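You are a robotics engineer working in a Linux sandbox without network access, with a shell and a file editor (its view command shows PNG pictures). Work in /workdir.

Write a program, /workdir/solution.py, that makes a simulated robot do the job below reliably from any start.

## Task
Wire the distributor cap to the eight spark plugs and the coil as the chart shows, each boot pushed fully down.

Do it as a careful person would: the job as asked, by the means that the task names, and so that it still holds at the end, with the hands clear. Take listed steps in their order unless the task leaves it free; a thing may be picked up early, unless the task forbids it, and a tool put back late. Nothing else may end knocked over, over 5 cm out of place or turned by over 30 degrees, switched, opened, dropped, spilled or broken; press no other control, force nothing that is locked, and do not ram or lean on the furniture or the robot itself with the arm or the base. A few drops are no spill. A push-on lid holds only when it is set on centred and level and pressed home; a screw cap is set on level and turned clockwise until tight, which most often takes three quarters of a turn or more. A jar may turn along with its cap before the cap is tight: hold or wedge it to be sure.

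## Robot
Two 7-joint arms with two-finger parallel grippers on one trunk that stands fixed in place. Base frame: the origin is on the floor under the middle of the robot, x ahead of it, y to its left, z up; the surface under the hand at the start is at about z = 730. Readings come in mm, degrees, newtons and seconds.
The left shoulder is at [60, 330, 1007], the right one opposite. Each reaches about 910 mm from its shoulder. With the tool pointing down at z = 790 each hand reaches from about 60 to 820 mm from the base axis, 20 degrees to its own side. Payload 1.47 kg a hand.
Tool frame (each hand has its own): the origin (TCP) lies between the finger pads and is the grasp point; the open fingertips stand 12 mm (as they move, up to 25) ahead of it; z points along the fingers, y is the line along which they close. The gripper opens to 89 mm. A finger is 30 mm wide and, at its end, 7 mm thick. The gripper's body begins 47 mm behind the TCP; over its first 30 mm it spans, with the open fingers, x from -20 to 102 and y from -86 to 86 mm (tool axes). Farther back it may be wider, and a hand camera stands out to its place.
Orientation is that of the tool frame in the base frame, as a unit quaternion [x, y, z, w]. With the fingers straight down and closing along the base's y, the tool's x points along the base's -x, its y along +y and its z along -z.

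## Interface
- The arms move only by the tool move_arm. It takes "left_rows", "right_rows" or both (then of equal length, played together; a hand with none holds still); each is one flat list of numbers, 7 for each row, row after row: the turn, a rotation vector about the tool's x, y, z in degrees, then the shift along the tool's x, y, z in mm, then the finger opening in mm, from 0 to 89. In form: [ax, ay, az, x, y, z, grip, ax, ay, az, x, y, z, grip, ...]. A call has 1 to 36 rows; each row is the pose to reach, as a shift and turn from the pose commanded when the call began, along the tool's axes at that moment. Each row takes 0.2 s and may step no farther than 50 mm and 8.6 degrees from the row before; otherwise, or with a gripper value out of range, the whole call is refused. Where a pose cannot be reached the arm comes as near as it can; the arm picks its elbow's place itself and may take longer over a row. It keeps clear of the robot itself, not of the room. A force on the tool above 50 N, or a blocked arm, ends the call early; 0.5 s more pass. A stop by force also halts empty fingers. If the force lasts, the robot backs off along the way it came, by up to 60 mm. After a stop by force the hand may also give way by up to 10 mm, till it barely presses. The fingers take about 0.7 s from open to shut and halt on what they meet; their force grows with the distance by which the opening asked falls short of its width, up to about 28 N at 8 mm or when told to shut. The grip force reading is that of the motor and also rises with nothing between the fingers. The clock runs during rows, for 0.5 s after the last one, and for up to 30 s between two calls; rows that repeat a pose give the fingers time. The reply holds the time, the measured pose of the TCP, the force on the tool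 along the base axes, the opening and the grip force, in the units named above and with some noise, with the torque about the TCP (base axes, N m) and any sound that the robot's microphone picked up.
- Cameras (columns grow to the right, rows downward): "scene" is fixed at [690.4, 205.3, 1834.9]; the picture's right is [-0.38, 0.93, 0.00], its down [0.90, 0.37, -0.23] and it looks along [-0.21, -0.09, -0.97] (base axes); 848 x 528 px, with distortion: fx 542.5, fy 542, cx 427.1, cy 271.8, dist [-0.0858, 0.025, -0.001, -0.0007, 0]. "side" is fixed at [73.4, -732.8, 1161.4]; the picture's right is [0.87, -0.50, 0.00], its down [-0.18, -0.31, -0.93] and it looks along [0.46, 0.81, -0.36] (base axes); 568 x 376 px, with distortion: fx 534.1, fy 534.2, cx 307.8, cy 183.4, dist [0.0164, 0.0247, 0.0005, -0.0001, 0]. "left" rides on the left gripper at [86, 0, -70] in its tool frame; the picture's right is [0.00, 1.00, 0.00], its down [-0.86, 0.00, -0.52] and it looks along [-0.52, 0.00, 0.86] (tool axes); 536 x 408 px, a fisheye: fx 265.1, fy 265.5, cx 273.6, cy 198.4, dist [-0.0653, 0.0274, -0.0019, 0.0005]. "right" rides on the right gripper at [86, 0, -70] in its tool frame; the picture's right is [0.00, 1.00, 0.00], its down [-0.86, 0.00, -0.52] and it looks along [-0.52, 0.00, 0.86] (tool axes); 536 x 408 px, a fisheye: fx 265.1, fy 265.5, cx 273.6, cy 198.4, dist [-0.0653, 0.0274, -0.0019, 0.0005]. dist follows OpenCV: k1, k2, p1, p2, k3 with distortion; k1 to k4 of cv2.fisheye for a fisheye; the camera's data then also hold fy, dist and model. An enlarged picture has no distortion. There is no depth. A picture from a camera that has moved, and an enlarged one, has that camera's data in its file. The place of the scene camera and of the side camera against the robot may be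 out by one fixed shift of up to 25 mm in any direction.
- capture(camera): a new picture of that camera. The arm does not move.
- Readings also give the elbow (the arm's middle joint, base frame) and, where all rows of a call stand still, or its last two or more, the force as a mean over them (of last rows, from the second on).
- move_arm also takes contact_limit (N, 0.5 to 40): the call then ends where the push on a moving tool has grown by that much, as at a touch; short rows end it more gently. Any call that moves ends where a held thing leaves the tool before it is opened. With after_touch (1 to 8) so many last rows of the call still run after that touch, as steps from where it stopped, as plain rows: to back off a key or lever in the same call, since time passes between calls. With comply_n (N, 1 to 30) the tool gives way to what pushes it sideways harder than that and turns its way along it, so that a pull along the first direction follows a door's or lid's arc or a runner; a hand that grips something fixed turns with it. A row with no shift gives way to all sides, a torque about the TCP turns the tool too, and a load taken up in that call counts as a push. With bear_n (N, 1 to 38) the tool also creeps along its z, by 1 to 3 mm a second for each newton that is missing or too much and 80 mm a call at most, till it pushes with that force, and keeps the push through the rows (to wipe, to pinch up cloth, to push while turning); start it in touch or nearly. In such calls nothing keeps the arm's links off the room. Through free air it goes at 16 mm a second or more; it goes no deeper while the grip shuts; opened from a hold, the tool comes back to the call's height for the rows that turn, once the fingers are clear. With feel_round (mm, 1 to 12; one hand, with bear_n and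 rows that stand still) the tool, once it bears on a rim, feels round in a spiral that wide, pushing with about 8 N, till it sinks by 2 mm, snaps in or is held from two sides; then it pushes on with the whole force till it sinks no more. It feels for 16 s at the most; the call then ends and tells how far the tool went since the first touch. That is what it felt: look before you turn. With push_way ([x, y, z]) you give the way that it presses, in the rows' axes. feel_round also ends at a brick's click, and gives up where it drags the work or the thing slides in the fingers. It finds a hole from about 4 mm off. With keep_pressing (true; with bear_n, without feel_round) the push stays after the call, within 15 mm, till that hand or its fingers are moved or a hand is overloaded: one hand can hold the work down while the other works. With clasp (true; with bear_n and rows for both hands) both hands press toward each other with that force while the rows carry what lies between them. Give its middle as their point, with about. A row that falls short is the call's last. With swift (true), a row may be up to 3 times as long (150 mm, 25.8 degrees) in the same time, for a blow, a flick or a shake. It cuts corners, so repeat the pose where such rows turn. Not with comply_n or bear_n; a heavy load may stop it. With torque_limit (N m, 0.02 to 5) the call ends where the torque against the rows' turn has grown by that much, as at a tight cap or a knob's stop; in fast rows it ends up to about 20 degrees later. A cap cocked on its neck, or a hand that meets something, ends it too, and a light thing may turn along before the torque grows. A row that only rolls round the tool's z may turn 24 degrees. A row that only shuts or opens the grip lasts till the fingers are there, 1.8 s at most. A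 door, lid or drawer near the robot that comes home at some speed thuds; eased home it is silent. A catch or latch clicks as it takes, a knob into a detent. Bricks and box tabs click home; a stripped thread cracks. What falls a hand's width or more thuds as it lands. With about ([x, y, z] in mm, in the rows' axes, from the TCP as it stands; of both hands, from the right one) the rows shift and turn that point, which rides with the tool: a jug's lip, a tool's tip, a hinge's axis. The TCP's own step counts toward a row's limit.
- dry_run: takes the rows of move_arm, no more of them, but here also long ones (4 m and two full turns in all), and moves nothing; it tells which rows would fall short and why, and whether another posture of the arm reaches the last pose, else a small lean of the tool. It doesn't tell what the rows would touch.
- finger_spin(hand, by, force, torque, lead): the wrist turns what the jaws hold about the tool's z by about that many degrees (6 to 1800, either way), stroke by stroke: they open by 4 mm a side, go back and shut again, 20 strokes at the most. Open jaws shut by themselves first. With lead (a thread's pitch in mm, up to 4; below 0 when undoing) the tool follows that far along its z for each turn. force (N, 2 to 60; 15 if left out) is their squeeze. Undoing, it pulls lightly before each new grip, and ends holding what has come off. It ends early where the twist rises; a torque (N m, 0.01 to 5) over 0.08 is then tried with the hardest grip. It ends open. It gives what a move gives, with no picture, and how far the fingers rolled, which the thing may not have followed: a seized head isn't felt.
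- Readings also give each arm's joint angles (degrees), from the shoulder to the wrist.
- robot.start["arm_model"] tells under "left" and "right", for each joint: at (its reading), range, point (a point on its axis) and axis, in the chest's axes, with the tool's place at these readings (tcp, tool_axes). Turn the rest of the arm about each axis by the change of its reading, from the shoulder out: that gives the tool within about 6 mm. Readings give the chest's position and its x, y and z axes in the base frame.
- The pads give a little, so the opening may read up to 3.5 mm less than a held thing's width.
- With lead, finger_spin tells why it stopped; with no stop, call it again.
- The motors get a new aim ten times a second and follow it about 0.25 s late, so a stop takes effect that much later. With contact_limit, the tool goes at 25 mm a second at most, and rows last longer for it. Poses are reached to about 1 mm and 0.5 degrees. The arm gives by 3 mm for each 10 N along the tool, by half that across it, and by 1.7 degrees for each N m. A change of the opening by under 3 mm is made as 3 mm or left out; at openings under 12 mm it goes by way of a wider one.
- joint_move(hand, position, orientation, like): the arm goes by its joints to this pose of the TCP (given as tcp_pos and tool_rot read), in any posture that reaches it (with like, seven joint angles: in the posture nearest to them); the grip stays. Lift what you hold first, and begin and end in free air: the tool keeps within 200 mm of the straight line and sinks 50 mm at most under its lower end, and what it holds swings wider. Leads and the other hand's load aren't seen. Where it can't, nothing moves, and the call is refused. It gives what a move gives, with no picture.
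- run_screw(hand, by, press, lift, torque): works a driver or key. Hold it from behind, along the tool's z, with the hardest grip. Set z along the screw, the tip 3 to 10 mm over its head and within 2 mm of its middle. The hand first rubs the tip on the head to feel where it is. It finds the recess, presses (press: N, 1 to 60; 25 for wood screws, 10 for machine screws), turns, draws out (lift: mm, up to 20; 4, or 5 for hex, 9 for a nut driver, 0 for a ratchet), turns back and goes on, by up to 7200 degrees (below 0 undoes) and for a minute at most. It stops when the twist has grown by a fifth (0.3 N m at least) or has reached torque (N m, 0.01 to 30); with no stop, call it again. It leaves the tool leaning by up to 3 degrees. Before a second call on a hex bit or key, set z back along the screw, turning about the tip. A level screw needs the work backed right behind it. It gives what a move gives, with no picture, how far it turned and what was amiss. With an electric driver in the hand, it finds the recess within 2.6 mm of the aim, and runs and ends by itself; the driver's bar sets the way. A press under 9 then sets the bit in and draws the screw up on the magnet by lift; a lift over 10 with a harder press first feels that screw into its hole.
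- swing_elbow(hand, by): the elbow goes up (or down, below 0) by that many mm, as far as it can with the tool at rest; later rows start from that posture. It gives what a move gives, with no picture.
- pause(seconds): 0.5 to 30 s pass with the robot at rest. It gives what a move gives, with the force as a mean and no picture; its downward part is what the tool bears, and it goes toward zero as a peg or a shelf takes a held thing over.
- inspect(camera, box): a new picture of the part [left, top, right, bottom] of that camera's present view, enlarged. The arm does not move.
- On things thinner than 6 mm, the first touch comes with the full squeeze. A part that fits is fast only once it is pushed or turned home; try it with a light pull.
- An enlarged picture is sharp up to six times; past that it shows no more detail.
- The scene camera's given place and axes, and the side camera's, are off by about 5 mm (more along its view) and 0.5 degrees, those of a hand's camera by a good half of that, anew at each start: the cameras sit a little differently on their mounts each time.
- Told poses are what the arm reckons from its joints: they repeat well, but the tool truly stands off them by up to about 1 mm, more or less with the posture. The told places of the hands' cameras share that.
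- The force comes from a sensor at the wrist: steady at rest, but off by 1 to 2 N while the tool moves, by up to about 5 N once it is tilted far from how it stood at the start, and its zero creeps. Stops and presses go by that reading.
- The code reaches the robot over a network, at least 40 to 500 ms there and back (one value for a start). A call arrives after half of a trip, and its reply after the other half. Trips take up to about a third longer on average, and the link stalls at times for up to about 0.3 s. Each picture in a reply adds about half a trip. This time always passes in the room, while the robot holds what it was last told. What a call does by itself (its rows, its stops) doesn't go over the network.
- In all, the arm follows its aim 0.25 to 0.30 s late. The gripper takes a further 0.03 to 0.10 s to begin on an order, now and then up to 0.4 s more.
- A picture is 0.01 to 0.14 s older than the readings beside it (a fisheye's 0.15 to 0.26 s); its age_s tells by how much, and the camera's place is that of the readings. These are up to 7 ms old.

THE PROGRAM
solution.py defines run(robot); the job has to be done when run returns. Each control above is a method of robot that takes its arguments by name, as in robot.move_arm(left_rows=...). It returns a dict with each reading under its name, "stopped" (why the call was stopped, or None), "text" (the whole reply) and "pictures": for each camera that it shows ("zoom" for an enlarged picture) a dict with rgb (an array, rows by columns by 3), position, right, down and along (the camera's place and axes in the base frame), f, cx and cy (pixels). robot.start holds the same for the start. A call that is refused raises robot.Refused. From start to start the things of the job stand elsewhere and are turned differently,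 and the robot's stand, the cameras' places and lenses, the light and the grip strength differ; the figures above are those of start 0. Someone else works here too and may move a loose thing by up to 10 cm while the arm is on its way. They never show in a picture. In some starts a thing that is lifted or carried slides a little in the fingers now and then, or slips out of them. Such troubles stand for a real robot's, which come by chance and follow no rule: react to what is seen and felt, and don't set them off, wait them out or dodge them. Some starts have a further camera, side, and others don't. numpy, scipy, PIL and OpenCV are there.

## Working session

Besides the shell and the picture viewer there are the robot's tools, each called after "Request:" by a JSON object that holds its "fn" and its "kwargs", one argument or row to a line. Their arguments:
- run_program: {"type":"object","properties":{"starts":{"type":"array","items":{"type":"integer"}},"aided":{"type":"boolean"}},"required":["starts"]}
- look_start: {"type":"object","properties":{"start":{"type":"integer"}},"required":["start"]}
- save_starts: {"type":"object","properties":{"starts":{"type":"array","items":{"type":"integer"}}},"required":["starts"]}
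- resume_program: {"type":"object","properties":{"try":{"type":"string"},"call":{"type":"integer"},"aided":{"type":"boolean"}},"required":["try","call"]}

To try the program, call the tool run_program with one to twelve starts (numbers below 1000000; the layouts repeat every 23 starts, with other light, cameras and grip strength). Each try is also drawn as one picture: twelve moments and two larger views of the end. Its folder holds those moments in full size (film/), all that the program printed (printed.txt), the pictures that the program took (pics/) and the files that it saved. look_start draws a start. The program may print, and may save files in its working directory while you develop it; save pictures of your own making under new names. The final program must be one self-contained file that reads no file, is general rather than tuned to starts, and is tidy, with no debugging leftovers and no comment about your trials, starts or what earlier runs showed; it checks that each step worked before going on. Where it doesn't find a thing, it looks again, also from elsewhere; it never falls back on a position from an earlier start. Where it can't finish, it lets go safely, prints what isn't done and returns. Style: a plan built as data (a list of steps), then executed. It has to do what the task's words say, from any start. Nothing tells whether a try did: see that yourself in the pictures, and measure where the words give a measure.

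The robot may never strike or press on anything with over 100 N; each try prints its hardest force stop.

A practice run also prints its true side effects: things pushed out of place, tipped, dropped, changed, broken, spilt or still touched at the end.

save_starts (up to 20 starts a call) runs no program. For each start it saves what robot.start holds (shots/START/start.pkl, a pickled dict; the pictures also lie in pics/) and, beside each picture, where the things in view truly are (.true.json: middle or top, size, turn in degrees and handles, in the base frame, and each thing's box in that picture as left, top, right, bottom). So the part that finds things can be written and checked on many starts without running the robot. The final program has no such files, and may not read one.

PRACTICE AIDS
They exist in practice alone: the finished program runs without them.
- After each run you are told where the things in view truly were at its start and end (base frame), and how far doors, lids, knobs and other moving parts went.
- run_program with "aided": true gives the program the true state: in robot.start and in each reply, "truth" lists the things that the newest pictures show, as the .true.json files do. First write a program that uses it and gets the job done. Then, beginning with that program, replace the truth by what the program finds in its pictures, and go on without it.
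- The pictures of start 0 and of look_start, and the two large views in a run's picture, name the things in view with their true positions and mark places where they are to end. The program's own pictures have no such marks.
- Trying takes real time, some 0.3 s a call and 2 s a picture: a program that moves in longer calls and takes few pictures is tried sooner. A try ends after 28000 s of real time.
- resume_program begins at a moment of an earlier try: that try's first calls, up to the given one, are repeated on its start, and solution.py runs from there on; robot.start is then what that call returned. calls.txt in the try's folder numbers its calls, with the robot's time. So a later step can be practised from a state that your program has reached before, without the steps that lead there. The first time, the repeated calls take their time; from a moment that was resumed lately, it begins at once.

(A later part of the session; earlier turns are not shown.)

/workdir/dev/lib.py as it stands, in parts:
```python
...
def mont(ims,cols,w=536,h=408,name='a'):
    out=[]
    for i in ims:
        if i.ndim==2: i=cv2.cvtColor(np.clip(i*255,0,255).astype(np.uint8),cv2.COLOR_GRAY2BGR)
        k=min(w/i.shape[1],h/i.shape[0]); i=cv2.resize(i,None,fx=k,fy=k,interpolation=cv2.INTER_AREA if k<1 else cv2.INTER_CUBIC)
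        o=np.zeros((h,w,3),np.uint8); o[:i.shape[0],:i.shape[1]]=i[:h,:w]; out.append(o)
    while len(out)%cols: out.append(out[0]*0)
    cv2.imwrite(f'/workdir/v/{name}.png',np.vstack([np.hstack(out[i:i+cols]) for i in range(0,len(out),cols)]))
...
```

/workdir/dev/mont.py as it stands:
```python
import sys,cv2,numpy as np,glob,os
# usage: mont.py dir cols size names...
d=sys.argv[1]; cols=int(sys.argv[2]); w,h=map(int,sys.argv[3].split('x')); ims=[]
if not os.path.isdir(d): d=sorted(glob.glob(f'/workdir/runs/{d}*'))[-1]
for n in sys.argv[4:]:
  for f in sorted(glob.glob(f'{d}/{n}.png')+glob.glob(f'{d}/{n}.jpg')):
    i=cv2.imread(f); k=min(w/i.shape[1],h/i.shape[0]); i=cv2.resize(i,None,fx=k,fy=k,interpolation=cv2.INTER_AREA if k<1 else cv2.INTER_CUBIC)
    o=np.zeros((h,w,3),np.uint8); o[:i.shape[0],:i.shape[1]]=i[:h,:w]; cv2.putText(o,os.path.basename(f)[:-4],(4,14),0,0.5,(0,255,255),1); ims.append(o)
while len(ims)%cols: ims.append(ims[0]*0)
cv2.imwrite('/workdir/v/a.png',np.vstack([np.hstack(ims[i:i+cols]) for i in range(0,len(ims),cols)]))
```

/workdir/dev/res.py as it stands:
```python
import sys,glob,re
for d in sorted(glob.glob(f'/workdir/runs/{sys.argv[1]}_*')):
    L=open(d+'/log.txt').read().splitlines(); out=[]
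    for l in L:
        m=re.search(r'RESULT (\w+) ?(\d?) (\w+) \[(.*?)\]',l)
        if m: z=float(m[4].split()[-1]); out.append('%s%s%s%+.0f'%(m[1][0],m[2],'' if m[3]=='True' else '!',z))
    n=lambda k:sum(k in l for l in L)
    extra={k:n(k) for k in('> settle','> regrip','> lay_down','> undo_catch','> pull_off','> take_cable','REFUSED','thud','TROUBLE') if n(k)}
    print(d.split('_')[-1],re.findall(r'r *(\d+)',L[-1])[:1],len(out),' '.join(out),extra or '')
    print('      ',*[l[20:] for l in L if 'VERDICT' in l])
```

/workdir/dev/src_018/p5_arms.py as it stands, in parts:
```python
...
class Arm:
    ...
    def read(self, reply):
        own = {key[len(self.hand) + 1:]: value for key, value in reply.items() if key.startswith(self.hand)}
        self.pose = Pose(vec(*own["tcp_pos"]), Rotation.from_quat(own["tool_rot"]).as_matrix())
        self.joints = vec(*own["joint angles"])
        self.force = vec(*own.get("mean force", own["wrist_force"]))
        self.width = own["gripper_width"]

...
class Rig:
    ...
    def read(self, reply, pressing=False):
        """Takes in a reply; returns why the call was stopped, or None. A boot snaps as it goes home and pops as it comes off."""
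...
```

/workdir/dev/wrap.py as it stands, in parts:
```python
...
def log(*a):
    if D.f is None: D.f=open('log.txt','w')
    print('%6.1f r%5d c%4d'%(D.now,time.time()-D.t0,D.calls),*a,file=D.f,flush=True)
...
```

Request:
{"fn": "run_program", "kwargs": {
  "starts": [76,86,91,92,93,94,95,96],
  "aided": true
}}

```text
start 76: the program ran to its end; ended at 1370 s after 881 calls; force stops 0; side effects: none; picture: runs/019_start76/film.png
truly, at the start (base frame, mm): red plug lead middle [451.0, 309.0, 735.0]; long grey boot middle [297.0, 271.0, 739.0], turned -76.0 degrees; short black boot middle [597.0, 345.0, 741.0], turned -76.0 degrees; red plug lead middle [500.0, -107.0, 735.0]; long grey boot middle [344.0, -135.0, 739.0], turned -80.0 degrees; short black boot middle [648.0, -81.0, 741.0], turned -80.0 degrees; red plug lead middle [512.0, 409.0, 735.0]; long grey boot middle [357.0, 374.0, 739.0], turned -77.0 degrees; short black boot middle [658.0, 444.0, 741.0], turned -74.0 degrees; red plug lead middle [525.0, -157.0, 735.0]; long grey boot middle [367.0, -177.0, 739.0], turned -83.0 degrees; short black boot middle [674.0, -138.0, 741.0], turned -83.0 degrees; red plug lead middle [422.0, 416.0, 735.0]; long grey boot middle [270.0, 370.0, 739.0], turned -76.0 degrees; short black boot middle [566.0, 459.0, 741.0], turned -74.0 degrees; red plug lead middle [601.0, -225.0, 735.0]
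truly, at the end (base frame, mm): red plug lead middle [485.0, 144.0, 899.0]; long grey boot middle [481.0, 227.0, 819.0], turned 175.0 degrees; short black boot middle [483.0, 65.0, 830.0], turned -167.0 degrees; red plug lead middle [559.0, -234.0, 739.0]; long grey boot middle [558.0, -387.0, 740.0], turned 20.0 degrees; short black boot middle [551.0, -86.0, 742.0], turned 2.0 degrees; red plug lead middle [511.0, 411.0, 735.0]; long grey boot middle [357.0, 374.0, 740.0], turned -77.0 degrees; short black boot middle [658.0, 444.0, 742.0], turned -79.0 degrees; red plug lead middle [510.0, 50.0, 906.0]; long grey boot middle [513.0, -3.0, 819.0], turned 5.0 degrees; short black boot middle [505.0, 95.0, 829.0], turned 1.0 degrees; red plug lead middle [466.0, 172.0, 904.0]; long grey boot middle [436.0, 221.0, 819.0], turned -173.0 degrees; short black boot middle [501.0, 131.0, 830.0], turned 175.0 degrees; red plug lead middle [601.0, -223.0, 735.0]
fit: injected, still held
fit: the tip of plug 3 is not felt in the boot
catch: the right arm did not arrive: it fell short
catch: the right arm did not arrive: it fell short
catch: the right arm did not arrive: it fell short
catch: the right arm did not arrive: it fell short
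fit: injected, still held
fit: the boot does not snap home on coil
fit: injected, still held
fit: injected, still held
fit: the boot for plug 4 sits 20 mm off in the fingers
Not done: tower 7 to plug 7, tower 8 to plug 8, tower 1 to plug 1, tower 2 to plug 2

start 86: the program ran to its end; ended at 1399 s after 792 calls; force stops 0; side effects: none; picture: runs/019_start86/film.png
truly, at the start (base frame, mm): red plug lead middle [605.0, 299.0, 735.0]; long grey boot middle [449.0, 328.0, 739.0], turned -101.0 degrees; short black boot middle [753.0, 271.0, 741.0], turned -101.0 degrees; red plug lead middle [526.0, -102.0, 735.0]; long grey boot middle [374.0, -55.0, 739.0], turned -107.0 degrees; short black boot middle [670.0, -147.0, 741.0], turned -107.0 degrees; red plug lead middle [667.0, 365.0, 735.0]; long grey boot middle [515.0, 411.0, 739.0], turned -107.0 degrees; short black boot middle [811.0, 322.0, 741.0], turned -107.0 degrees; red plug lead middle [521.0, -159.0, 735.0]; long grey boot middle [368.0, -115.0, 739.0], turned -106.0 degrees; short black boot middle [665.0, -200.0, 741.0], turned -106.0 degrees; red plug lead middle [630.0, 422.0, 735.0]; long grey boot middle [479.0, 473.0, 739.0], turned -109.0 degrees; short black boot middle [772.0, 373.0, 741.0], turned -109.0 degrees; red plug lead middle [534.0, -223.0, 735.0]
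truly, at the end (base frame, mm): red plug lead middle [569.0, 137.0, 899.0]; long grey boot middle [595.0, 216.0, 819.0], turned 165.0 degrees; short black boot middle [534.0, 65.0, 830.0], turned 170.0 degrees; red plug lead middle [529.0, -93.0, 735.0]; long grey boot middle [375.0, -56.0, 740.0], turned -100.0 degrees; short black boot middle [669.0, -147.0, 742.0], turned -116.0 degrees; red plug lead middle [646.0, 481.0, 741.0]; long grey boot middle [694.0, 628.0, 745.0], turned 162.0 degrees; short black boot middle [611.0, 337.0, 742.0], turned 172.0 degrees; red plug lead middle [553.0, 42.0, 906.0]; long grey boot middle [536.0, -8.0, 819.0], turned -17.0 degrees; short black boot middle [566.0, 85.0, 829.0], turned -20.0 degrees; red plug lead middle [788.0, 496.0, 739.0]; long grey boot middle [730.0, 614.0, 739.0], turned -104.0 degrees; short black boot middle [741.0, 366.0, 742.0], turned 91.0 degrees; red plug lead middle [532.0, -267.0, 738.0]
fit: injected, still held
fit: the boot for plug 3 sits 20 mm off in the fingers
fit: the lead has slipped in the right hand
fit: injected, still held
fit: the boot does not go over the tip of plug 5
fit: injected, still held
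fit: the boot for plug 4 sits 20 mm off in the fingers
Not done: tower 7 to plug 7, tower 8 to plug 8, tower 1 to plug 1, tower 2 to plug 2

start 91: the program ran to its end; ended at 1320 s after 873 calls; force stops 0; side effects: none; picture: runs/019_start91/film.png
truly, at the start (base frame, mm): red plug lead middle [533.0, 256.0, 735.0]; long grey boot middle [375.0, 242.0, 739.0], turned -85.0 degrees; short black boot middle [683.0, 269.0, 741.0], turned -85.0 degrees; red plug lead middle [577.0, -139.0, 735.0]; long grey boot middle [419.0, -148.0, 739.0], turned -87.0 degrees; short black boot middle [727.0, -131.0, 741.0], turned -87.0 degrees; red plug lead middle [579.0, 324.0, 735.0]; long grey boot middle [423.0, 295.0, 739.0], turned -79.0 degrees; short black boot middle [727.0, 352.0, 741.0], turned -79.0 degrees; red plug lead middle [666.0, -203.0, 735.0]; long grey boot middle [507.0, -196.0, 739.0], turned -93.0 degrees; short black boot middle [816.0, -210.0, 741.0], turned -93.0 degrees; red plug lead middle [582.0, 438.0, 735.0]; long grey boot middle [442.0, 364.0, 739.0], turned -62.0 degrees; short black boot middle [713.0, 512.0, 741.0], turned -59.0 degrees; red plug lead middle [682.0, -257.0, 735.0]
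truly, at the end (base frame, mm): red plug lead middle [564.0, 105.0, 898.0]; long grey boot middle [559.0, 184.0, 819.0], turned -173.0 degrees; short black boot middle [561.0, 21.0, 829.0], turned -167.0 degrees; red plug lead middle [557.0, 29.0, 896.0]; long grey boot middle [546.0, -52.0, 819.0], turned -74.0 degrees; short black boot middle [549.0, 111.0, 830.0], turned 8.0 degrees; red plug lead middle [581.0, 313.0, 735.0]; long grey boot middle [425.0, 294.0, 740.0], turned -90.0 degrees; short black boot middle [726.0, 352.0, 742.0], turned -72.0 degrees; red plug lead middle [665.0, -213.0, 735.0]; long grey boot middle [508.0, -200.0, 740.0], turned -101.0 degrees; short black boot middle [815.0, -210.0, 742.0], turned -87.0 degrees; red plug lead middle [462.0, 445.0, 739.0]; long grey boot middle [477.0, 593.0, 744.0], turned 159.0 degrees; short black boot middle [522.0, 318.0, 742.0], turned -133.0 degrees; red plug lead middle [680.0, -255.0, 735.0]
fit: injected, still held
fit: injected, still held
fit: the boot does not snap home on coil
pick: the right fingers met something on their way
pick: the right fingers met something on their way
fit: injected, still held
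fit: the boot for plug 5 sits 20 mm off in the fingers
fit: injected, still held
fit: the boot for plug 4 sits 19 mm off in the fingers
Not done: tower 7 to plug 7, tower 8 to plug 8, tower 1 to plug 1, tower 2 to plug 2

start 92: the program ran to its end; ended at 1340 s after 834 calls; force stops 0; side effects: none; picture: runs/019_start92/film.png
truly, at the start (base frame, mm): red plug lead middle [536.0, 310.0, 735.0]; long grey boot middle [378.0, 302.0, 739.0], turned -87.0 degrees; short black boot middle [686.0, 318.0, 741.0], turned -87.0 degrees; red plug lead middle [448.0, -106.0, 735.0]; long grey boot middle [290.0, -101.0, 739.0], turned -92.0 degrees; short black boot middle [598.0, -111.0, 741.0], turned -92.0 degrees; red plug lead middle [569.0, 389.0, 737.0]; long grey boot middle [419.0, 340.0, 739.0], turned -75.0 degrees; short black boot middle [712.0, 436.0, 741.0], turned -69.0 degrees; red plug lead middle [451.0, -169.0, 735.0]; long grey boot middle [293.0, -158.0, 739.0], turned -94.0 degrees; short black boot middle [601.0, -179.0, 741.0], turned -94.0 degrees; red plug lead middle [472.0, 397.0, 735.0]; long grey boot middle [315.0, 416.0, 739.0], turned -92.0 degrees; short black boot middle [617.0, 361.0, 741.0], turned -109.0 degrees; red plug lead middle [517.0, -237.0, 735.0]
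truly, at the end (base frame, mm): red plug lead middle [536.0, 311.0, 735.0]; long grey boot middle [378.0, 302.0, 740.0], turned -87.0 degrees; short black boot middle [687.0, 318.0, 742.0], turned -87.0 degrees; red plug lead middle [450.0, -92.0, 735.0]; long grey boot middle [293.0, -102.0, 740.0], turned -83.0 degrees; short black boot middle [598.0, -110.0, 742.0], turned -105.0 degrees; red plug lead middle [444.0, 168.0, 904.0]; long grey boot middle [419.0, 216.0, 819.0], turned -137.0 degrees; short black boot middle [469.0, 117.0, 829.0], turned 132.0 degrees; red plug lead middle [467.0, 33.0, 906.0]; long grey boot middle [461.0, -18.0, 819.0], turned -1.0 degrees; short black boot middle [468.0, 80.0, 829.0], turned -7.0 degrees; red plug lead middle [470.0, 409.0, 735.0]; long grey boot middle [315.0, 415.0, 740.0], turned -81.0 degrees; short black boot middle [610.0, 362.0, 742.0], turned -116.0 degrees; red plug lead middle [430.0, 66.0, 898.0]
fit: injected, still held
fit: the boot for plug 3 sits 20 mm off in the fingers
fit: injected, still held
fit: the boot does not snap home on coil
pick: the right arm finds no free way
pick: the right arm finds no free way
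fit: injected, still held
fit: injected, still held
fit: the right arm did not arrive: it fell short
Not done: tower 7 to plug 7, tower 8 to plug 8, tower 1 to plug 1, tower 2 to plug 2

start 93: the program ran to its end; ended at 1358 s after 856 calls; force stops 0; side effects: none; picture: runs/019_start93/film.png
truly, at the start (base frame, mm): red plug lead middle [563.0, 257.0, 735.0]; long grey boot middle [404.0, 265.0, 739.0], turned -93.0 degrees; short black boot middle [713.0, 249.0, 741.0], turned -93.0 degrees; red plug lead middle [506.0, -186.0, 735.0]; long grey boot middle [349.0, -160.0, 740.0], turned -101.0 degrees; short black boot middle [655.0, -194.0, 741.0], turned -88.0 degrees; red plug lead middle [631.0, 314.0, 735.0]; long grey boot middle [475.0, 284.0, 739.0], turned -79.0 degrees; short black boot middle [778.0, 342.0, 741.0], turned -79.0 degrees; red plug lead middle [490.0, -182.0, 742.0]; long grey boot middle [357.0, -119.0, 741.0], turned -138.0 degrees; short black boot middle [631.0, -159.0, 742.0], turned -68.0 degrees; red plug lead middle [566.0, 355.0, 735.0]; long grey boot middle [407.0, 358.0, 739.0], turned -91.0 degrees; short black boot middle [716.0, 352.0, 741.0], turned -91.0 degrees; red plug lead middle [552.0, -282.0, 735.0]
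truly, at the end (base frame, mm): red plug lead middle [537.0, 71.0, 898.0]; long grey boot middle [551.0, 150.0, 819.0], turned 174.0 degrees; short black boot middle [521.0, -9.0, 829.0], turned -178.0 degrees; red plug lead middle [506.0, -184.0, 735.0]; long grey boot middle [349.0, -160.0, 740.0], turned -101.0 degrees; short black boot middle [656.0, -195.0, 742.0], turned -91.0 degrees; red plug lead middle [632.0, 307.0, 736.0]; long grey boot middle [476.0, 278.0, 740.0], turned -85.0 degrees; short black boot middle [779.0, 338.0, 742.0], turned -79.0 degrees; red plug lead middle [511.0, 3.0, 898.0]; long grey boot middle [492.0, -79.0, 819.0], turned -30.0 degrees; short black boot middle [526.0, 81.0, 829.0], turned 14.0 degrees; red plug lead middle [481.0, 448.0, 738.0]; long grey boot middle [532.0, 575.0, 740.0], turned 113.0 degrees; short black boot middle [512.0, 305.0, 742.0], turned -141.0 degrees; red plug lead middle [560.0, -365.0, 738.0]
fit: injected, still held
fit: injected, still held
fit: the boot does not snap home on coil
fit: injected, still held
fit: the boot for plug 5 sits 14 mm off in the fingers
fit: injected, still held
fit: the boot does not go over the tip of plug 4
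Not done: tower 7 to plug 7, tower 8 to plug 8, tower 1 to plug 1, tower 2 to plug 2

start 94: the program ran to its end; ended at 1336 s after 789 calls; force stops 1, the hardest at 52 N; side effects: none; picture: runs/019_start94/film.png
truly, at the start (base frame, mm): red plug lead middle [564.0, 188.0, 770.0]; long grey boot middle [422.0, 166.0, 784.0], turned -104.0 degrees; short black boot middle [663.0, 286.0, 743.0], turned -36.0 degrees; red plug lead middle [613.0, -273.0, 746.0]; long grey boot middle [466.0, -220.0, 739.0], turned 68.0 degrees; short black boot middle [759.0, -279.0, 743.0], turned 84.0 degrees; red plug lead middle [473.0, 160.0, 785.0]; long grey boot middle [328.0, 184.0, 752.0], turned -122.0 degrees; short black boot middle [613.0, 157.0, 750.0], turned -74.0 degrees; red plug lead middle [540.0, -229.0, 735.0]; long grey boot middle [386.0, -256.0, 739.0], turned -88.0 degrees; short black boot middle [676.0, -168.0, 741.0], turned -58.0 degrees; red plug lead middle [461.0, 283.0, 735.0]; long grey boot middle [307.0, 242.0, 739.0], turned -75.0 degrees; short black boot middle [606.0, 322.0, 741.0], turned -75.0 degrees; red plug lead middle [507.0, -306.0, 736.0]
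truly, at the end (base frame, mm): red plug lead middle [522.0, 245.0, 736.0]; long grey boot middle [371.0, 202.0, 740.0], turned -81.0 degrees; short black boot middle [657.0, 308.0, 742.0], turned -62.0 degrees; red plug lead middle [481.0, -18.0, 896.0]; long grey boot middle [473.0, -100.0, 819.0], turned -98.0 degrees; short black boot middle [479.0, 63.0, 829.0], turned 91.0 degrees; red plug lead middle [496.0, 80.0, 899.0]; long grey boot middle [447.0, 131.0, 819.0], turned -176.0 degrees; short black boot middle [509.0, 39.0, 830.0], turned -158.0 degrees; red plug lead middle [539.0, -227.0, 735.0]; long grey boot middle [384.0, -257.0, 740.0], turned -86.0 degrees; short black boot middle [676.0, -169.0, 742.0], turned -60.0 degrees; red plug lead middle [492.0, 55.0, 899.0]; long grey boot middle [492.0, 136.0, 819.0], turned -176.0 degrees; short black boot middle [489.0, -27.0, 829.0], turned -169.0 degrees; red plug lead middle [507.0, -306.0, 735.0]
fit: injected, still held
fit: injected, still held
fit: the boot does not snap home on coil
pick: the right fingers met something on their way
fit: injected, still held
fit: the boot does not go over the tip of plug 5
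fit: injected, still held
Not done: tower 7 to plug 7, tower 8 to plug 8, tower 1 to plug 1, tower 2 to plug 2

start 95: the program ran to its end; ended at 1414 s after 899 calls; force stops 0; side effects: w lead a on the floor; w lead b on the floor; picture: runs/019_start95/film.png
truly, at the start (base frame, mm): red plug lead middle [609.0, 108.0, 739.0]; long grey boot middle [470.0, 165.0, 739.0], turned -98.0 degrees; short black boot middle [698.0, -4.0, 742.0], turned -155.0 degrees; red plug lead middle [485.0, -261.0, 735.0]; long grey boot middle [327.0, -248.0, 739.0], turned -95.0 degrees; short black boot middle [635.0, -274.0, 741.0], turned -95.0 degrees; red plug lead middle [607.0, 197.0, 735.0]; long grey boot middle [454.0, 238.0, 739.0], turned -105.0 degrees; short black boot middle [753.0, 158.0, 741.0], turned -105.0 degrees; red plug lead middle [576.0, -370.0, 735.0]; long grey boot middle [420.0, -340.0, 739.0], turned -101.0 degrees; short black boot middle [723.0, -399.0, 741.0], turned -101.0 degrees; red plug lead middle [616.0, 248.0, 735.0]; long grey boot middle [462.0, 283.0, 739.0], turned -103.0 degrees; short black boot middle [763.0, 215.0, 741.0], turned -103.0 degrees; red plug lead middle [495.0, -399.0, 735.0]
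truly, at the end (base frame, mm): red plug lead middle [609.0, 108.0, 739.0]; long grey boot middle [470.0, 165.0, 739.0], turned -98.0 degrees; short black boot middle [698.0, -4.0, 742.0], turned -155.0 degrees; red plug lead middle [507.0, -93.0, 898.0]; long grey boot middle [475.0, -169.0, 819.0], turned -14.0 degrees; short black boot middle [539.0, -19.0, 829.0], turned -21.0 degrees; red plug lead middle [548.0, -35.0, 899.0]; long grey boot middle [576.0, 44.0, 819.0], turned 153.0 degrees; short black boot middle [516.0, -107.0, 829.0], turned 170.0 degrees; red plug lead middle [576.0, -362.0, 735.0]; long grey boot middle [420.0, -338.0, 740.0], turned -93.0 degrees; short black boot middle [722.0, -400.0, 742.0], turned -105.0 degrees; red plug lead middle [540.0, -4.0, 903.0]; long grey boot middle [532.0, 56.0, 819.0], turned 163.0 degrees; short black boot middle [558.0, -51.0, 830.0], turned 154.0 degrees; red plug lead middle [536.0, -131.0, 906.0]
fit: injected, still held
fit: the boot does not go over the tip of plug 3
fit: injected, still held
fit: the boot does not snap home on coil
fit: the tip of coil is not felt in the boot
fit: injected, still held
fit: injected, still held
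fit: the boot for plug 4 sits 12 mm off in the fingers
Not done: tower 7 to plug 7, tower 8 to plug 8, tower 1 to plug 1, tower 2 to plug 2

start 96: the program ran to its end; ended at 1062 s after 744 calls; force stops 1, the hardest at 57 N; side effects: none; picture: runs/019_start96/film.png
truly, at the start (base frame, mm): red plug lead middle [475.0, 228.0, 735.0]; long grey boot middle [325.0, 178.0, 739.0], turned -72.0 degrees; short black boot middle [618.0, 276.0, 741.0], turned -72.0 degrees; red plug lead middle [531.0, -153.0, 735.0]; long grey boot middle [374.0, -174.0, 739.0], turned -82.0 degrees; short black boot middle [680.0, -133.0, 741.0], turned -82.0 degrees; red plug lead middle [448.0, 293.0, 735.0]; long grey boot middle [292.0, 265.0, 739.0], turned -80.0 degrees; short black boot middle [596.0, 320.0, 741.0], turned -80.0 degrees; red plug lead middle [596.0, -237.0, 735.0]; long grey boot middle [440.0, -264.0, 739.0], turned -80.0 degrees; short black boot middle [745.0, -212.0, 741.0], turned -80.0 degrees; red plug lead middle [461.0, 344.0, 735.0]; long grey boot middle [307.0, 306.0, 739.0], turned -76.0 degrees; short black boot middle [607.0, 380.0, 741.0], turned -76.0 degrees; red plug lead middle [636.0, -314.0, 735.0]
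truly, at the end (base frame, mm): red plug lead middle [502.0, 71.0, 898.0]; long grey boot middle [503.0, 148.0, 819.0], turned 164.0 degrees; short black boot middle [506.0, -15.0, 829.0], turned -167.0 degrees; red plug lead middle [491.0, -5.0, 898.0]; long grey boot middle [491.0, -88.0, 819.0], turned 7.0 degrees; short black boot middle [492.0, 74.0, 829.0], turned 3.0 degrees; red plug lead middle [448.0, 293.0, 735.0]; long grey boot middle [292.0, 265.0, 739.0], turned -80.0 degrees; short black boot middle [596.0, 320.0, 741.0], turned -80.0 degrees; red plug lead middle [645.0, -351.0, 742.0]; long grey boot middle [577.0, -454.0, 740.0], turned 100.0 degrees; short black boot middle [580.0, -276.0, 742.0], turned -94.0 degrees; red plug lead middle [461.0, 341.0, 735.0]; long grey boot middle [307.0, 306.0, 739.0], turned -78.0 degrees; short black boot middle [607.0, 380.0, 742.0], turned -74.0 degrees; red plug lead middle [636.0, -325.0, 735.0]
fit: injected, still held
fit: injected, still held
fit: the boot does not snap home on coil
fit: injected, still held
fit: injected, still held
fit: the boot for plug 4 sits 18 mm off in the fingers
Not done: tower 7 to plug 7, tower 8 to plug 8, tower 1 to plug 1, tower 2 to plug 2
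```

```bash
cd /workdir; python3 dev/res.py 019 | cut -c1-260; grep -c retake runs/019_*/log.txt; grep -nE "INJECT|TROUBLE in (fit|pick|catch|lay_down|undo_catch|pull_off|leave|retreat|set_down|retake) |thud|> (lay_down|undo_catch|pull_off|take_cable|wire|set_down|retake)" runs/019_start95/log.txt | cut -c1-150; grep "< cal" runs/019_start95/log.txt | head -1
```

```text
start76 ['3821'] 13 t6-1 p6+2 t3+1 t3+3 p3+1 c+2 c+1 c-3 t5+2 p5+2 t4-2 t4-0 p4-0 {'> regrip': 4, '> lay_down': 4, '> undo_catch': 3, '> pull_off': 3, 'thud': 1, 'TROUBLE': 22}
       VERDICT 6 t3+1 p3+1 t6-0 p6+1 t5+1 p5+1
start86 ['3773'] 14 t6+1 p6+1 t3+1 t3+1 p3+1 c+1 c-0 c+1 t5+0 t5+1 p5+1 t4+0 t4+1 p4+0 {'> lay_down': 3, '> undo_catch': 3, '> pull_off': 4, 'TROUBLE': 15}
       VERDICT 4 t6-0 p6+1 t5+1 p5+1
start91 ['3558'] 13 t6-0 p6+0 t3-1 p3-15 c-0 c-2 c-3 t5+1 t5+0 p5-1 t4-1 t4+1 p4+1 {'> regrip': 6, '> lay_down': 4, '> undo_catch': 3, '> pull_off': 3, '> take_cable': 1, 'thud': 1, 'TROUBLE': 19}
       VERDICT 4 t4+1 p4+1 t5-0 p5+1
start92 ['3581'] 13 t6+2 p6+0 t3+0 t3-0 p3-1 c+2 c+1 c+6 t5+1 p5+2 t4+1 t4+2 p4+1 {'> regrip': 6, '> lay_down': 3, '> undo_catch': 3, '> pull_off': 3, '> take_cable': 2, 'thud': 2, 'TROUBLE': 19}
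       VERDICT 4 t3+0 p3+1 t6+0 p6+1
start93 ['3685'] 13 t6+0 p6+0 t3+0 p3-0 c-0 c+1 c-6 t5+1 t5+1 p5+0 t4+1 t4+0 p4-1 {'> regrip': 6, '> lay_down': 3, '> undo_catch': 3, '> pull_off': 3, 'TROUBLE': 14}
       VERDICT 4 t4-0 p4+1 t5-0 p5+1
start94 ['3466'] 12 t6+0 p6+0 t3+3 p3+2 c+0 c+1 c-3 t5-0 t5-0 p5+0 t4+1 p4-5 {'> regrip': 7, '> lay_down': 2, '> undo_catch': 2, '> pull_off': 2, 'TROUBLE': 15}
       VERDICT 6 t4-0 p4+1 t3+1 p3+1 t5-0 p5+1
start95 ['3795'] 13 t6+1 p6+0 t3+1 t3+0 p3+1 c+2 c+0 c+0 t5+1 p5+4 t4+2 t4+1 p4+2 {'> regrip': 11, '> lay_down': 3, '> undo_catch': 3, '> pull_off': 3, 'thud': 1, 'TROUBLE': 17}
       VERDICT 6 t4-0 p4+1 t3+1 p3+1 t5-0 p5+1
start96 ['2813'] 12 t6+1 p6+1 t3-0 p3-0 c+1 c+2 c+2 t5-1 p5+6 t4+0 t4+0 p4+2 {'> regrip': 8, '> lay_down': 2, '> undo_catch': 2, '> pull_off': 2, 'TROUBLE': 13}
       VERDICT 4 t4-0 p4+1 t5-0 p5+1
runs/019_start76/log.txt:0
runs/019_start86/log.txt:0
runs/019_start91/log.txt:0
runs/019_start92/log.txt:0
runs/019_start93/log.txt:0
runs/019_start94/log.txt:0
runs/019_start95/log.txt:0
runs/019_start96/log.txt:0
46:  56.3 r   88 c  33 > wire red plug 6 tower 6
225: 202.1 r  483 c 127 > wire red plug 3 tower 3
347: 300.1 r  789 c 188 INJECT ('enter', 2) ('red', 'plug 3', 'tower 3') 18.5 []
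349: 300.1 r  793 c 190 TROUBLE in fit injected, still held
392: 345.9 r  928 c 226 TROUBLE in fit the boot does not go over the tip of plug 3
395: 348.6 r  937 c 227 > pull_off tower 3
402: 356.4 r  957 c 231 > undo_catch
408: 364.9 r  984 c 235 > lay_down plug 3
422: 390.7 r 1059 c 245   move_arm l p[ 400  430 1080] q[ 29 -31 -34 121 -17  85   0] F[0 0 0] w34.8 n20  heard: thud, thud
595: 522.2 r 1450 c 334 > wire yellow coil centre
714: 627.2 r 1738 c 396 INJECT ('centre', 1) ('yellow', 'coil', 'centre') 22.9 []
717: 627.2 r 1741 c 398 TROUBLE in fit injected, still held
819: 705.7 r 1918 c 468 TROUBLE in fit the boot does not snap home on coil
821: 705.7 r 1918 c 468 > pull_off centre
828: 713.7 r 1938 c 472 > undo_catch
834: 722.2 r 1961 c 476 > lay_down coil
988: 891.6 r 2329 c 563 TROUBLE in fit the tip of coil is not felt in the boot
1090: 970.5 r 2515 c 632 > wire red plug 5 tower 5
1223:1071.4 r 2843 c 694 INJECT ('centre', 1) ('red', 'plug 5', 'tower 5') 18.7 []
1227:1071.4 r 2846 c 696 TROUBLE in fit injected, still held
1268:1109.4 r 2939 c 721 > wire red plug 4 tower 4
1410:1228.3 r 3272 c 791 INJECT ('push', 3) ('red', 'plug 4', 'tower 4') 18.7 []
1412:1228.3 r 3276 c 793 TROUBLE in fit injected, still held
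1420:1235.0 r 3290 c 795 TROUBLE in fit the boot for plug 4 sits 12 mm off in the fingers
1422:1235.0 r 3290 c 795 > pull_off tower 4
1429:1243.2 r 3317 c 799 > undo_catch
1435:1251.8 r 3351 c 803 > lay_down plug 4
  31.8 r   50 c  18 < cal [508.64 -58.35 729.8 ] [  0.     0.   -14.21] [ 2.57 -0.2   1.86] [-0.2   0.42  0.16]
```

```bash
cd /workdir && sed -n '408,430p;1435,1460p' runs/019_start95/log.txt | cut -c1-140 | grep -vE "  (found|fit)|TRUTH| > "; cat > /tmp/ld.py <<'E'
import glob,sys,os
names=[]
for f in sorted(glob.glob('runs/%s_start*/log.txt'%sys.argv[1])):
    L=open(f).read().splitlines()
    for i,l in enumerate(L):
        if '> lay_down' in l:
            k=[int(x.split('look ')[1].split()[0]) for x in L[i:i+40] if ' look ' in x and 'survey' in x][1:2]
            if k: names.append('%s/v%03d_survey'%(f.split('/')[1],k[0]))
print([n[9:16] for n in names]); os.system('python3 dev/mont.py runs 6 300x300 '+' '.join(names))
E
python3 /tmp/ld.py 019
```

```text
 367.6 r  992 c 236   joint_move r p[ 400 -430 1080] q[ 20 -28 -28 122 -13  84  -4] F[1 0 0] w49.9 n0 
 370.6 r  999 c 237   move_arm l p[ 596  162 1120] q[ 45  24 -30  65  -3  95 -88] F[0 0 0] w18.5 n10 
 373.3 r 1007 c 238   move_arm l p[ 596  162 1059] q[ 46  20 -29  79  -5  84 -85] F[0 0 0] w18.5 n10 
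 376.1 r 1015 c 239   move_arm l p[ 630  298 1022] q[ 35  19 -32  89  -6  72 -97] F[0 0 0] w18.5 n10 
 378.8 r 1024 c 240   move_arm l p[655 397 918] q[  26   28  -34   96    1   56 -108] F[0 0 0] w18.5 n10 
 381.6 r 1032 c 241   move_arm l p[663 434 779] q[  19   42  -29   98    7   39 -112] F[0 0 0] w18.5 n10 
 383.3 r 1036 c 242   move_arm l p[664 434 761] q[  18   44  -28   98    7   37 -112] F[0 0 0] w18.5 n5 
 384.4 r 1040 c 243   move_arm l p[664 434 761] q[  18   44  -28   98    7   37 -112] F[0 0 0] w34.8 n1 
 386.0 r 1045 c 244   move_arm l p[660 416 829] q[  23   36  -32   99    5   45 -111] F[0 0 0] w34.8 n4 
 390.7 r 1059 c 245   move_arm l p[ 400  430 1080] q[ 29 -31 -34 121 -17  85   0] F[0 0 0] w34.8 n20  heard: thud, thud
 391.9 r 1060 c 246   joint_move l p[ 400  430 1080] q[ 20 -28 -28 121 -13  84  -4] F[0 0 0] w34.8 n0 
 393.9 r 1062 c 247   move_arm l p[534 343 999] q[ 30   0 -44 114  28  70 -36] F[0 0 1] w34.8 n6 
 395.3 r 1064 c 248   move_arm l p[534 342 998] q[ 30   0 -43 114  28  70 -36] F[0 0 0] w88.4 n1 
 395.3 r 1065 c 249 look 45 survey left
 397.6 r 1067 c 250   move_arm l p[ 498  203 1021] q[ 37 -12 -16 123 -12  60  11] F[0 1 0] w88.4 n6 
 397.6 r 1069 c 251 look 46 survey left
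1255.0 r 3360 c 804   joint_move l p[ 399  430 1080] q[ 20 -28 -28 122 -13  84  -4] F[-1 -1 -1] w49.9 n0 
1258.0 r 3368 c 805   move_arm r p[ 484 -281 1120] q[ 32  -4 -17  96 -14  96 -61] F[0 2 0] w18.7 n10 
1260.8 r 3377 c 806   move_arm r p[ 484 -281 1060] q[ 32  -5 -17 107 -15  86 -58] F[0 2 0] w18.7 n10 
1263.5 r 3385 c 807   move_arm r p[ 450 -417 1022] q[ 23 -15 -25 122 -22  76 -70] F[ 0  2 -1] w18.7 n10 
1266.3 r 3394 c 808   move_arm r p[ 424 -515  918] q[ 19 -12 -38 136 -27  55 -78] F[0 1 0] w18.7 n10 
1269.1 r 3405 c 809   move_arm r p[ 416 -552  780] q[ 12  13 -40 142 -16  25 -88] F[0 2 0] w18.7 n10 
1270.8 r 3412 c 810   move_arm r p[ 416 -552  762] q[ 11  16 -37 142 -13  22 -89] F[0 1 0] w18.7 n5 
1272.0 r 3415 c 811   move_arm r p[ 416 -552  762] q[ 11  16 -37 142 -13  22 -89] F[0 1 0] w35.1 n1 
1273.6 r 3419 c 812   move_arm r p[ 419 -534  829] q[ 16   2 -41 142 -23  36 -82] F[0 2 0] w35.1 n4 
1277.3 r 3423 c 813   move_arm r p[ 400 -430 1081] q[ 13 -26 -23 121 -10  84  -6] F[1 1 0] w35.1 n15 
1278.4 r 3425 c 814   joint_move r p[ 400 -430 1081] q[ 20 -28 -28 121 -13  84  -4] F[1 2 1] w35.1 n0 
1280.4 r 3427 c 815   move_arm r p[ 339 -422  995] q[  9 -52 -37 151  -4  65  -1] F[2 2 1] w35.1 n6 
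1281.8 r 3428 c 816   move_arm r p[ 339 -422  995] q[  9 -52 -37 151  -4  65  -1] F[2 2 2] w88.9 n1 
1281.8 r 3430 c 817 look 123 survey right
1284.2 r 3432 c 818   move_arm r p[ 374 -284 1019] q[ 13 -37   2 143 -10  68  32] F[1 1 0] w88.9 n6 
1284.2 r 3433 c 819 look 124 survey right
['76/v044', '76/v065', '76/v096', '76/v137', '86/v044', '86/v092', '86/v119', '91/v064', '91/v078', '91/v105', '91/v132', '92/v045', '92/v076', '92/v122', '93/v063', '93/v090', '93/v117', '94/v064', '94/v098', '95/v046', '95/v078', '95/v124', '96/v065', '96/v107']
```

View /workdir/v/a.png

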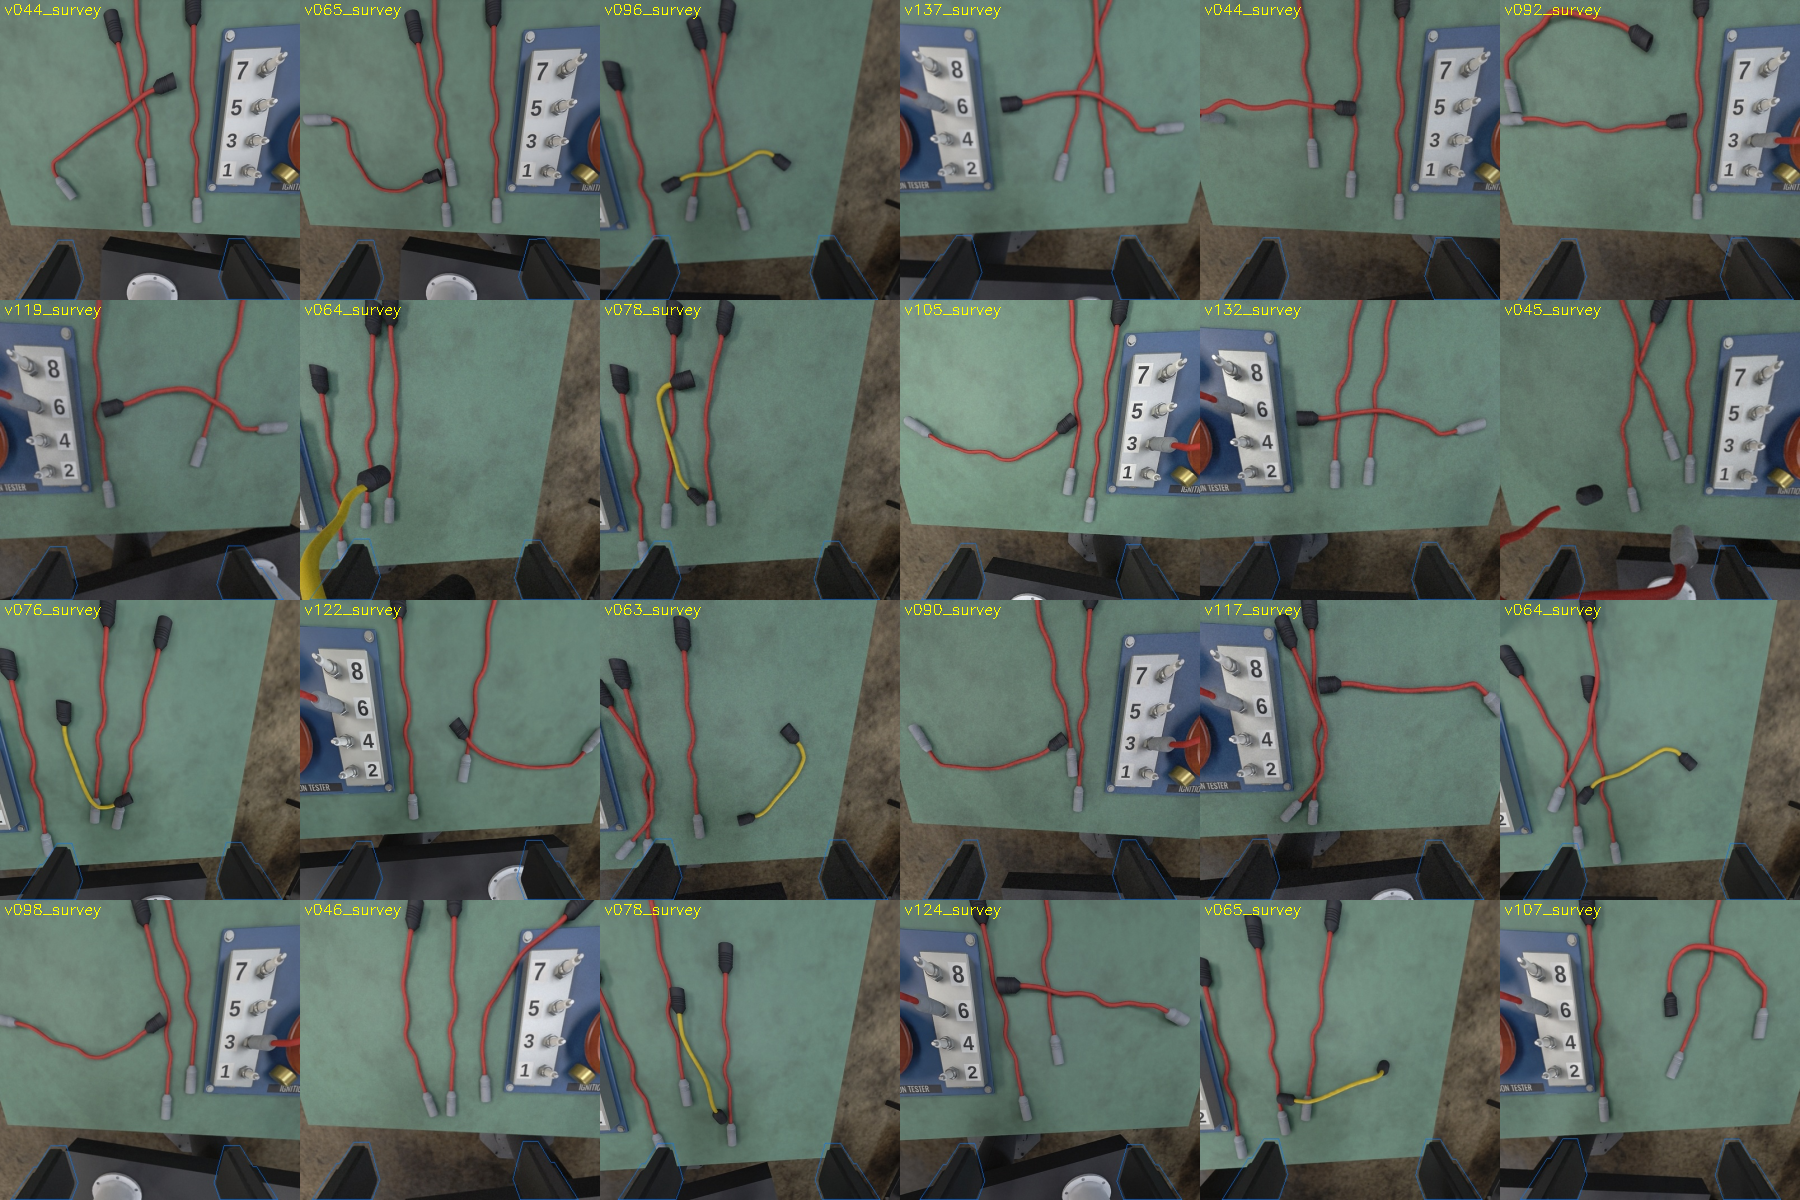

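```bash
cd /workdir && python3 dev/mont.py runs 4 440x440 019_start91/v06[3-7]_survey 019_start92/v04[4]_survey 019_start92/v04[23]_* ; grep -n -A22 "> lay_down" runs/019_start91/log.txt | grep -E "move" | head -12 | cut -c1-150;  grep -n -A22 "> lay_down" runs/019_start92/log.txt | grep -E "move" | head -12 | cut -c1-150
```

```text
661- 526.1 r 1478 c 382   joint_move l p[ 400  431 1080] q[ 20 -28 -28 121 -13  84  -4] F[ 0 -1  0] w50.0 n0 
664- 528.2 r 1483 c 383   move_arm r p[ 445 -125 1129] q[ 35 -11 -13 104  12  83 -77] F[0 0 0] w22.9 n7 
665- 531.1 r 1492 c 384   move_arm r p[ 605 -199 1021] q[ 40  24 -17  83 -26  85 -70] F[-2  1  1] w22.9 n10 
666- 533.7 r 1499 c 385   move_arm r p[ 603 -200  959] q[ 40  26 -16  90 -27  77 -66] F[-2  1  1] w22.9 n10 
667- 536.3 r 1505 c 386   move_arm r p[ 618 -299  936] q[ 32  23 -19  99 -30  67 -70] F[-2  1  1] w22.9 n10 
668- 539.1 r 1515 c 387   move_arm r p[ 629 -371  869] q[ 26  27 -21 105 -32  53 -71] F[-2  0  1] w22.9 n10 
669- 541.8 r 1524 c 388   move_arm r p[ 632 -397  780] q[ 23  37 -23 106 -33  42 -68] F[-2  1  1] w22.9 n10 
670- 543.4 r 1529 c 389   move_arm r p[ 632 -398  763] q[ 23  40 -23 106 -33  40 -67] F[-1  1  1] w22.9 n5 
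671- 544.4 r 1531 c 390   move_arm r p[ 632 -398  763] q[ 23  40 -23 106 -33  40 -67] F[-2  1  1] w38.9 n1 
672- 545.9 r 1536 c 391   move_arm r p[ 627 -357  821] q[ 27  32 -21 106 -32  49 -68] F[-1  0  1] w38.9 n4 
675- 550.5 r 1549 c 392   move_arm r p[ 401 -430 1081] q[ 19 -27 -27 121 -12  84  -4] F[-1  0  0] w38.9 n20 
676- 551.4 r 1551 c 393   joint_move r p[ 399 -430 1079] q[ 19 -28 -27 121 -12  84  -4] F[-1  0  0] w38.9 n0 
385- 329.7 r  879 c 201   joint_move r p[ 400 -430 1080] q[ 20 -28 -28 121 -13  84  -4] F[0 0 1] w49.9 n0 
387- 332.7 r  888 c 202   move_arm l p[ 457  313 1119] q[ 45 -16 -28 106 -22  92 -73] F[0 0 0] w18.7 n10 
388- 335.4 r  896 c 203   move_arm l p[ 456  314 1060] q[ 46 -18 -31 117 -23  83 -70] F[0 0 0] w18.7 n10 
389- 338.1 r  904 c 204   move_arm l p[ 459  453 1023] q[ 38 -20 -42 123 -29  73 -84] F[0 0 0] w18.7 n10 
390- 340.8 r  914 c 205   move_arm l p[462 557 920] q[ 37  -5 -61 130 -24  49 -99] F[0 0 0] w18.7 n10 
391- 343.6 r  923 c 206   move_arm l p[462 594 780] q[  17   25  -46  133   10   23 -124] F[0 0 0] w18.7 n10 
392- 345.3 r  929 c 207   move_arm l p[462 594 762] q[  14   27  -42  133   12   20 -125] F[0 0 0] w18.7 n5 
393- 346.4 r  933 c 208   move_arm l p[462 594 762] q[  14   27  -42  133   12   20 -125] F[0 0 0] w34.8 n1 
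394- 348.1 r  939 c 209   move_arm l p[462 576 829] q[  30   16  -57  134    0   30 -116] F[0 0 0] w34.8 n4 
397- 352.4 r  953 c 210   move_arm l p[ 400  430 1080] q[ 29 -30 -34 121 -17  85   0] F[0 0 0] w34.8 n18 
398- 353.6 r  955 c 211   joint_move l p[ 400  430 1080] q[ 20 -28 -28 121 -13  84  -4] F[0 0 0] w34.8 n0 
400- 355.3 r  959 c 212   move_arm l p[355 494 997] q[ 18 -37 -52 135  -3  72 -25] F[0 0 0] w34.8 n5 
```

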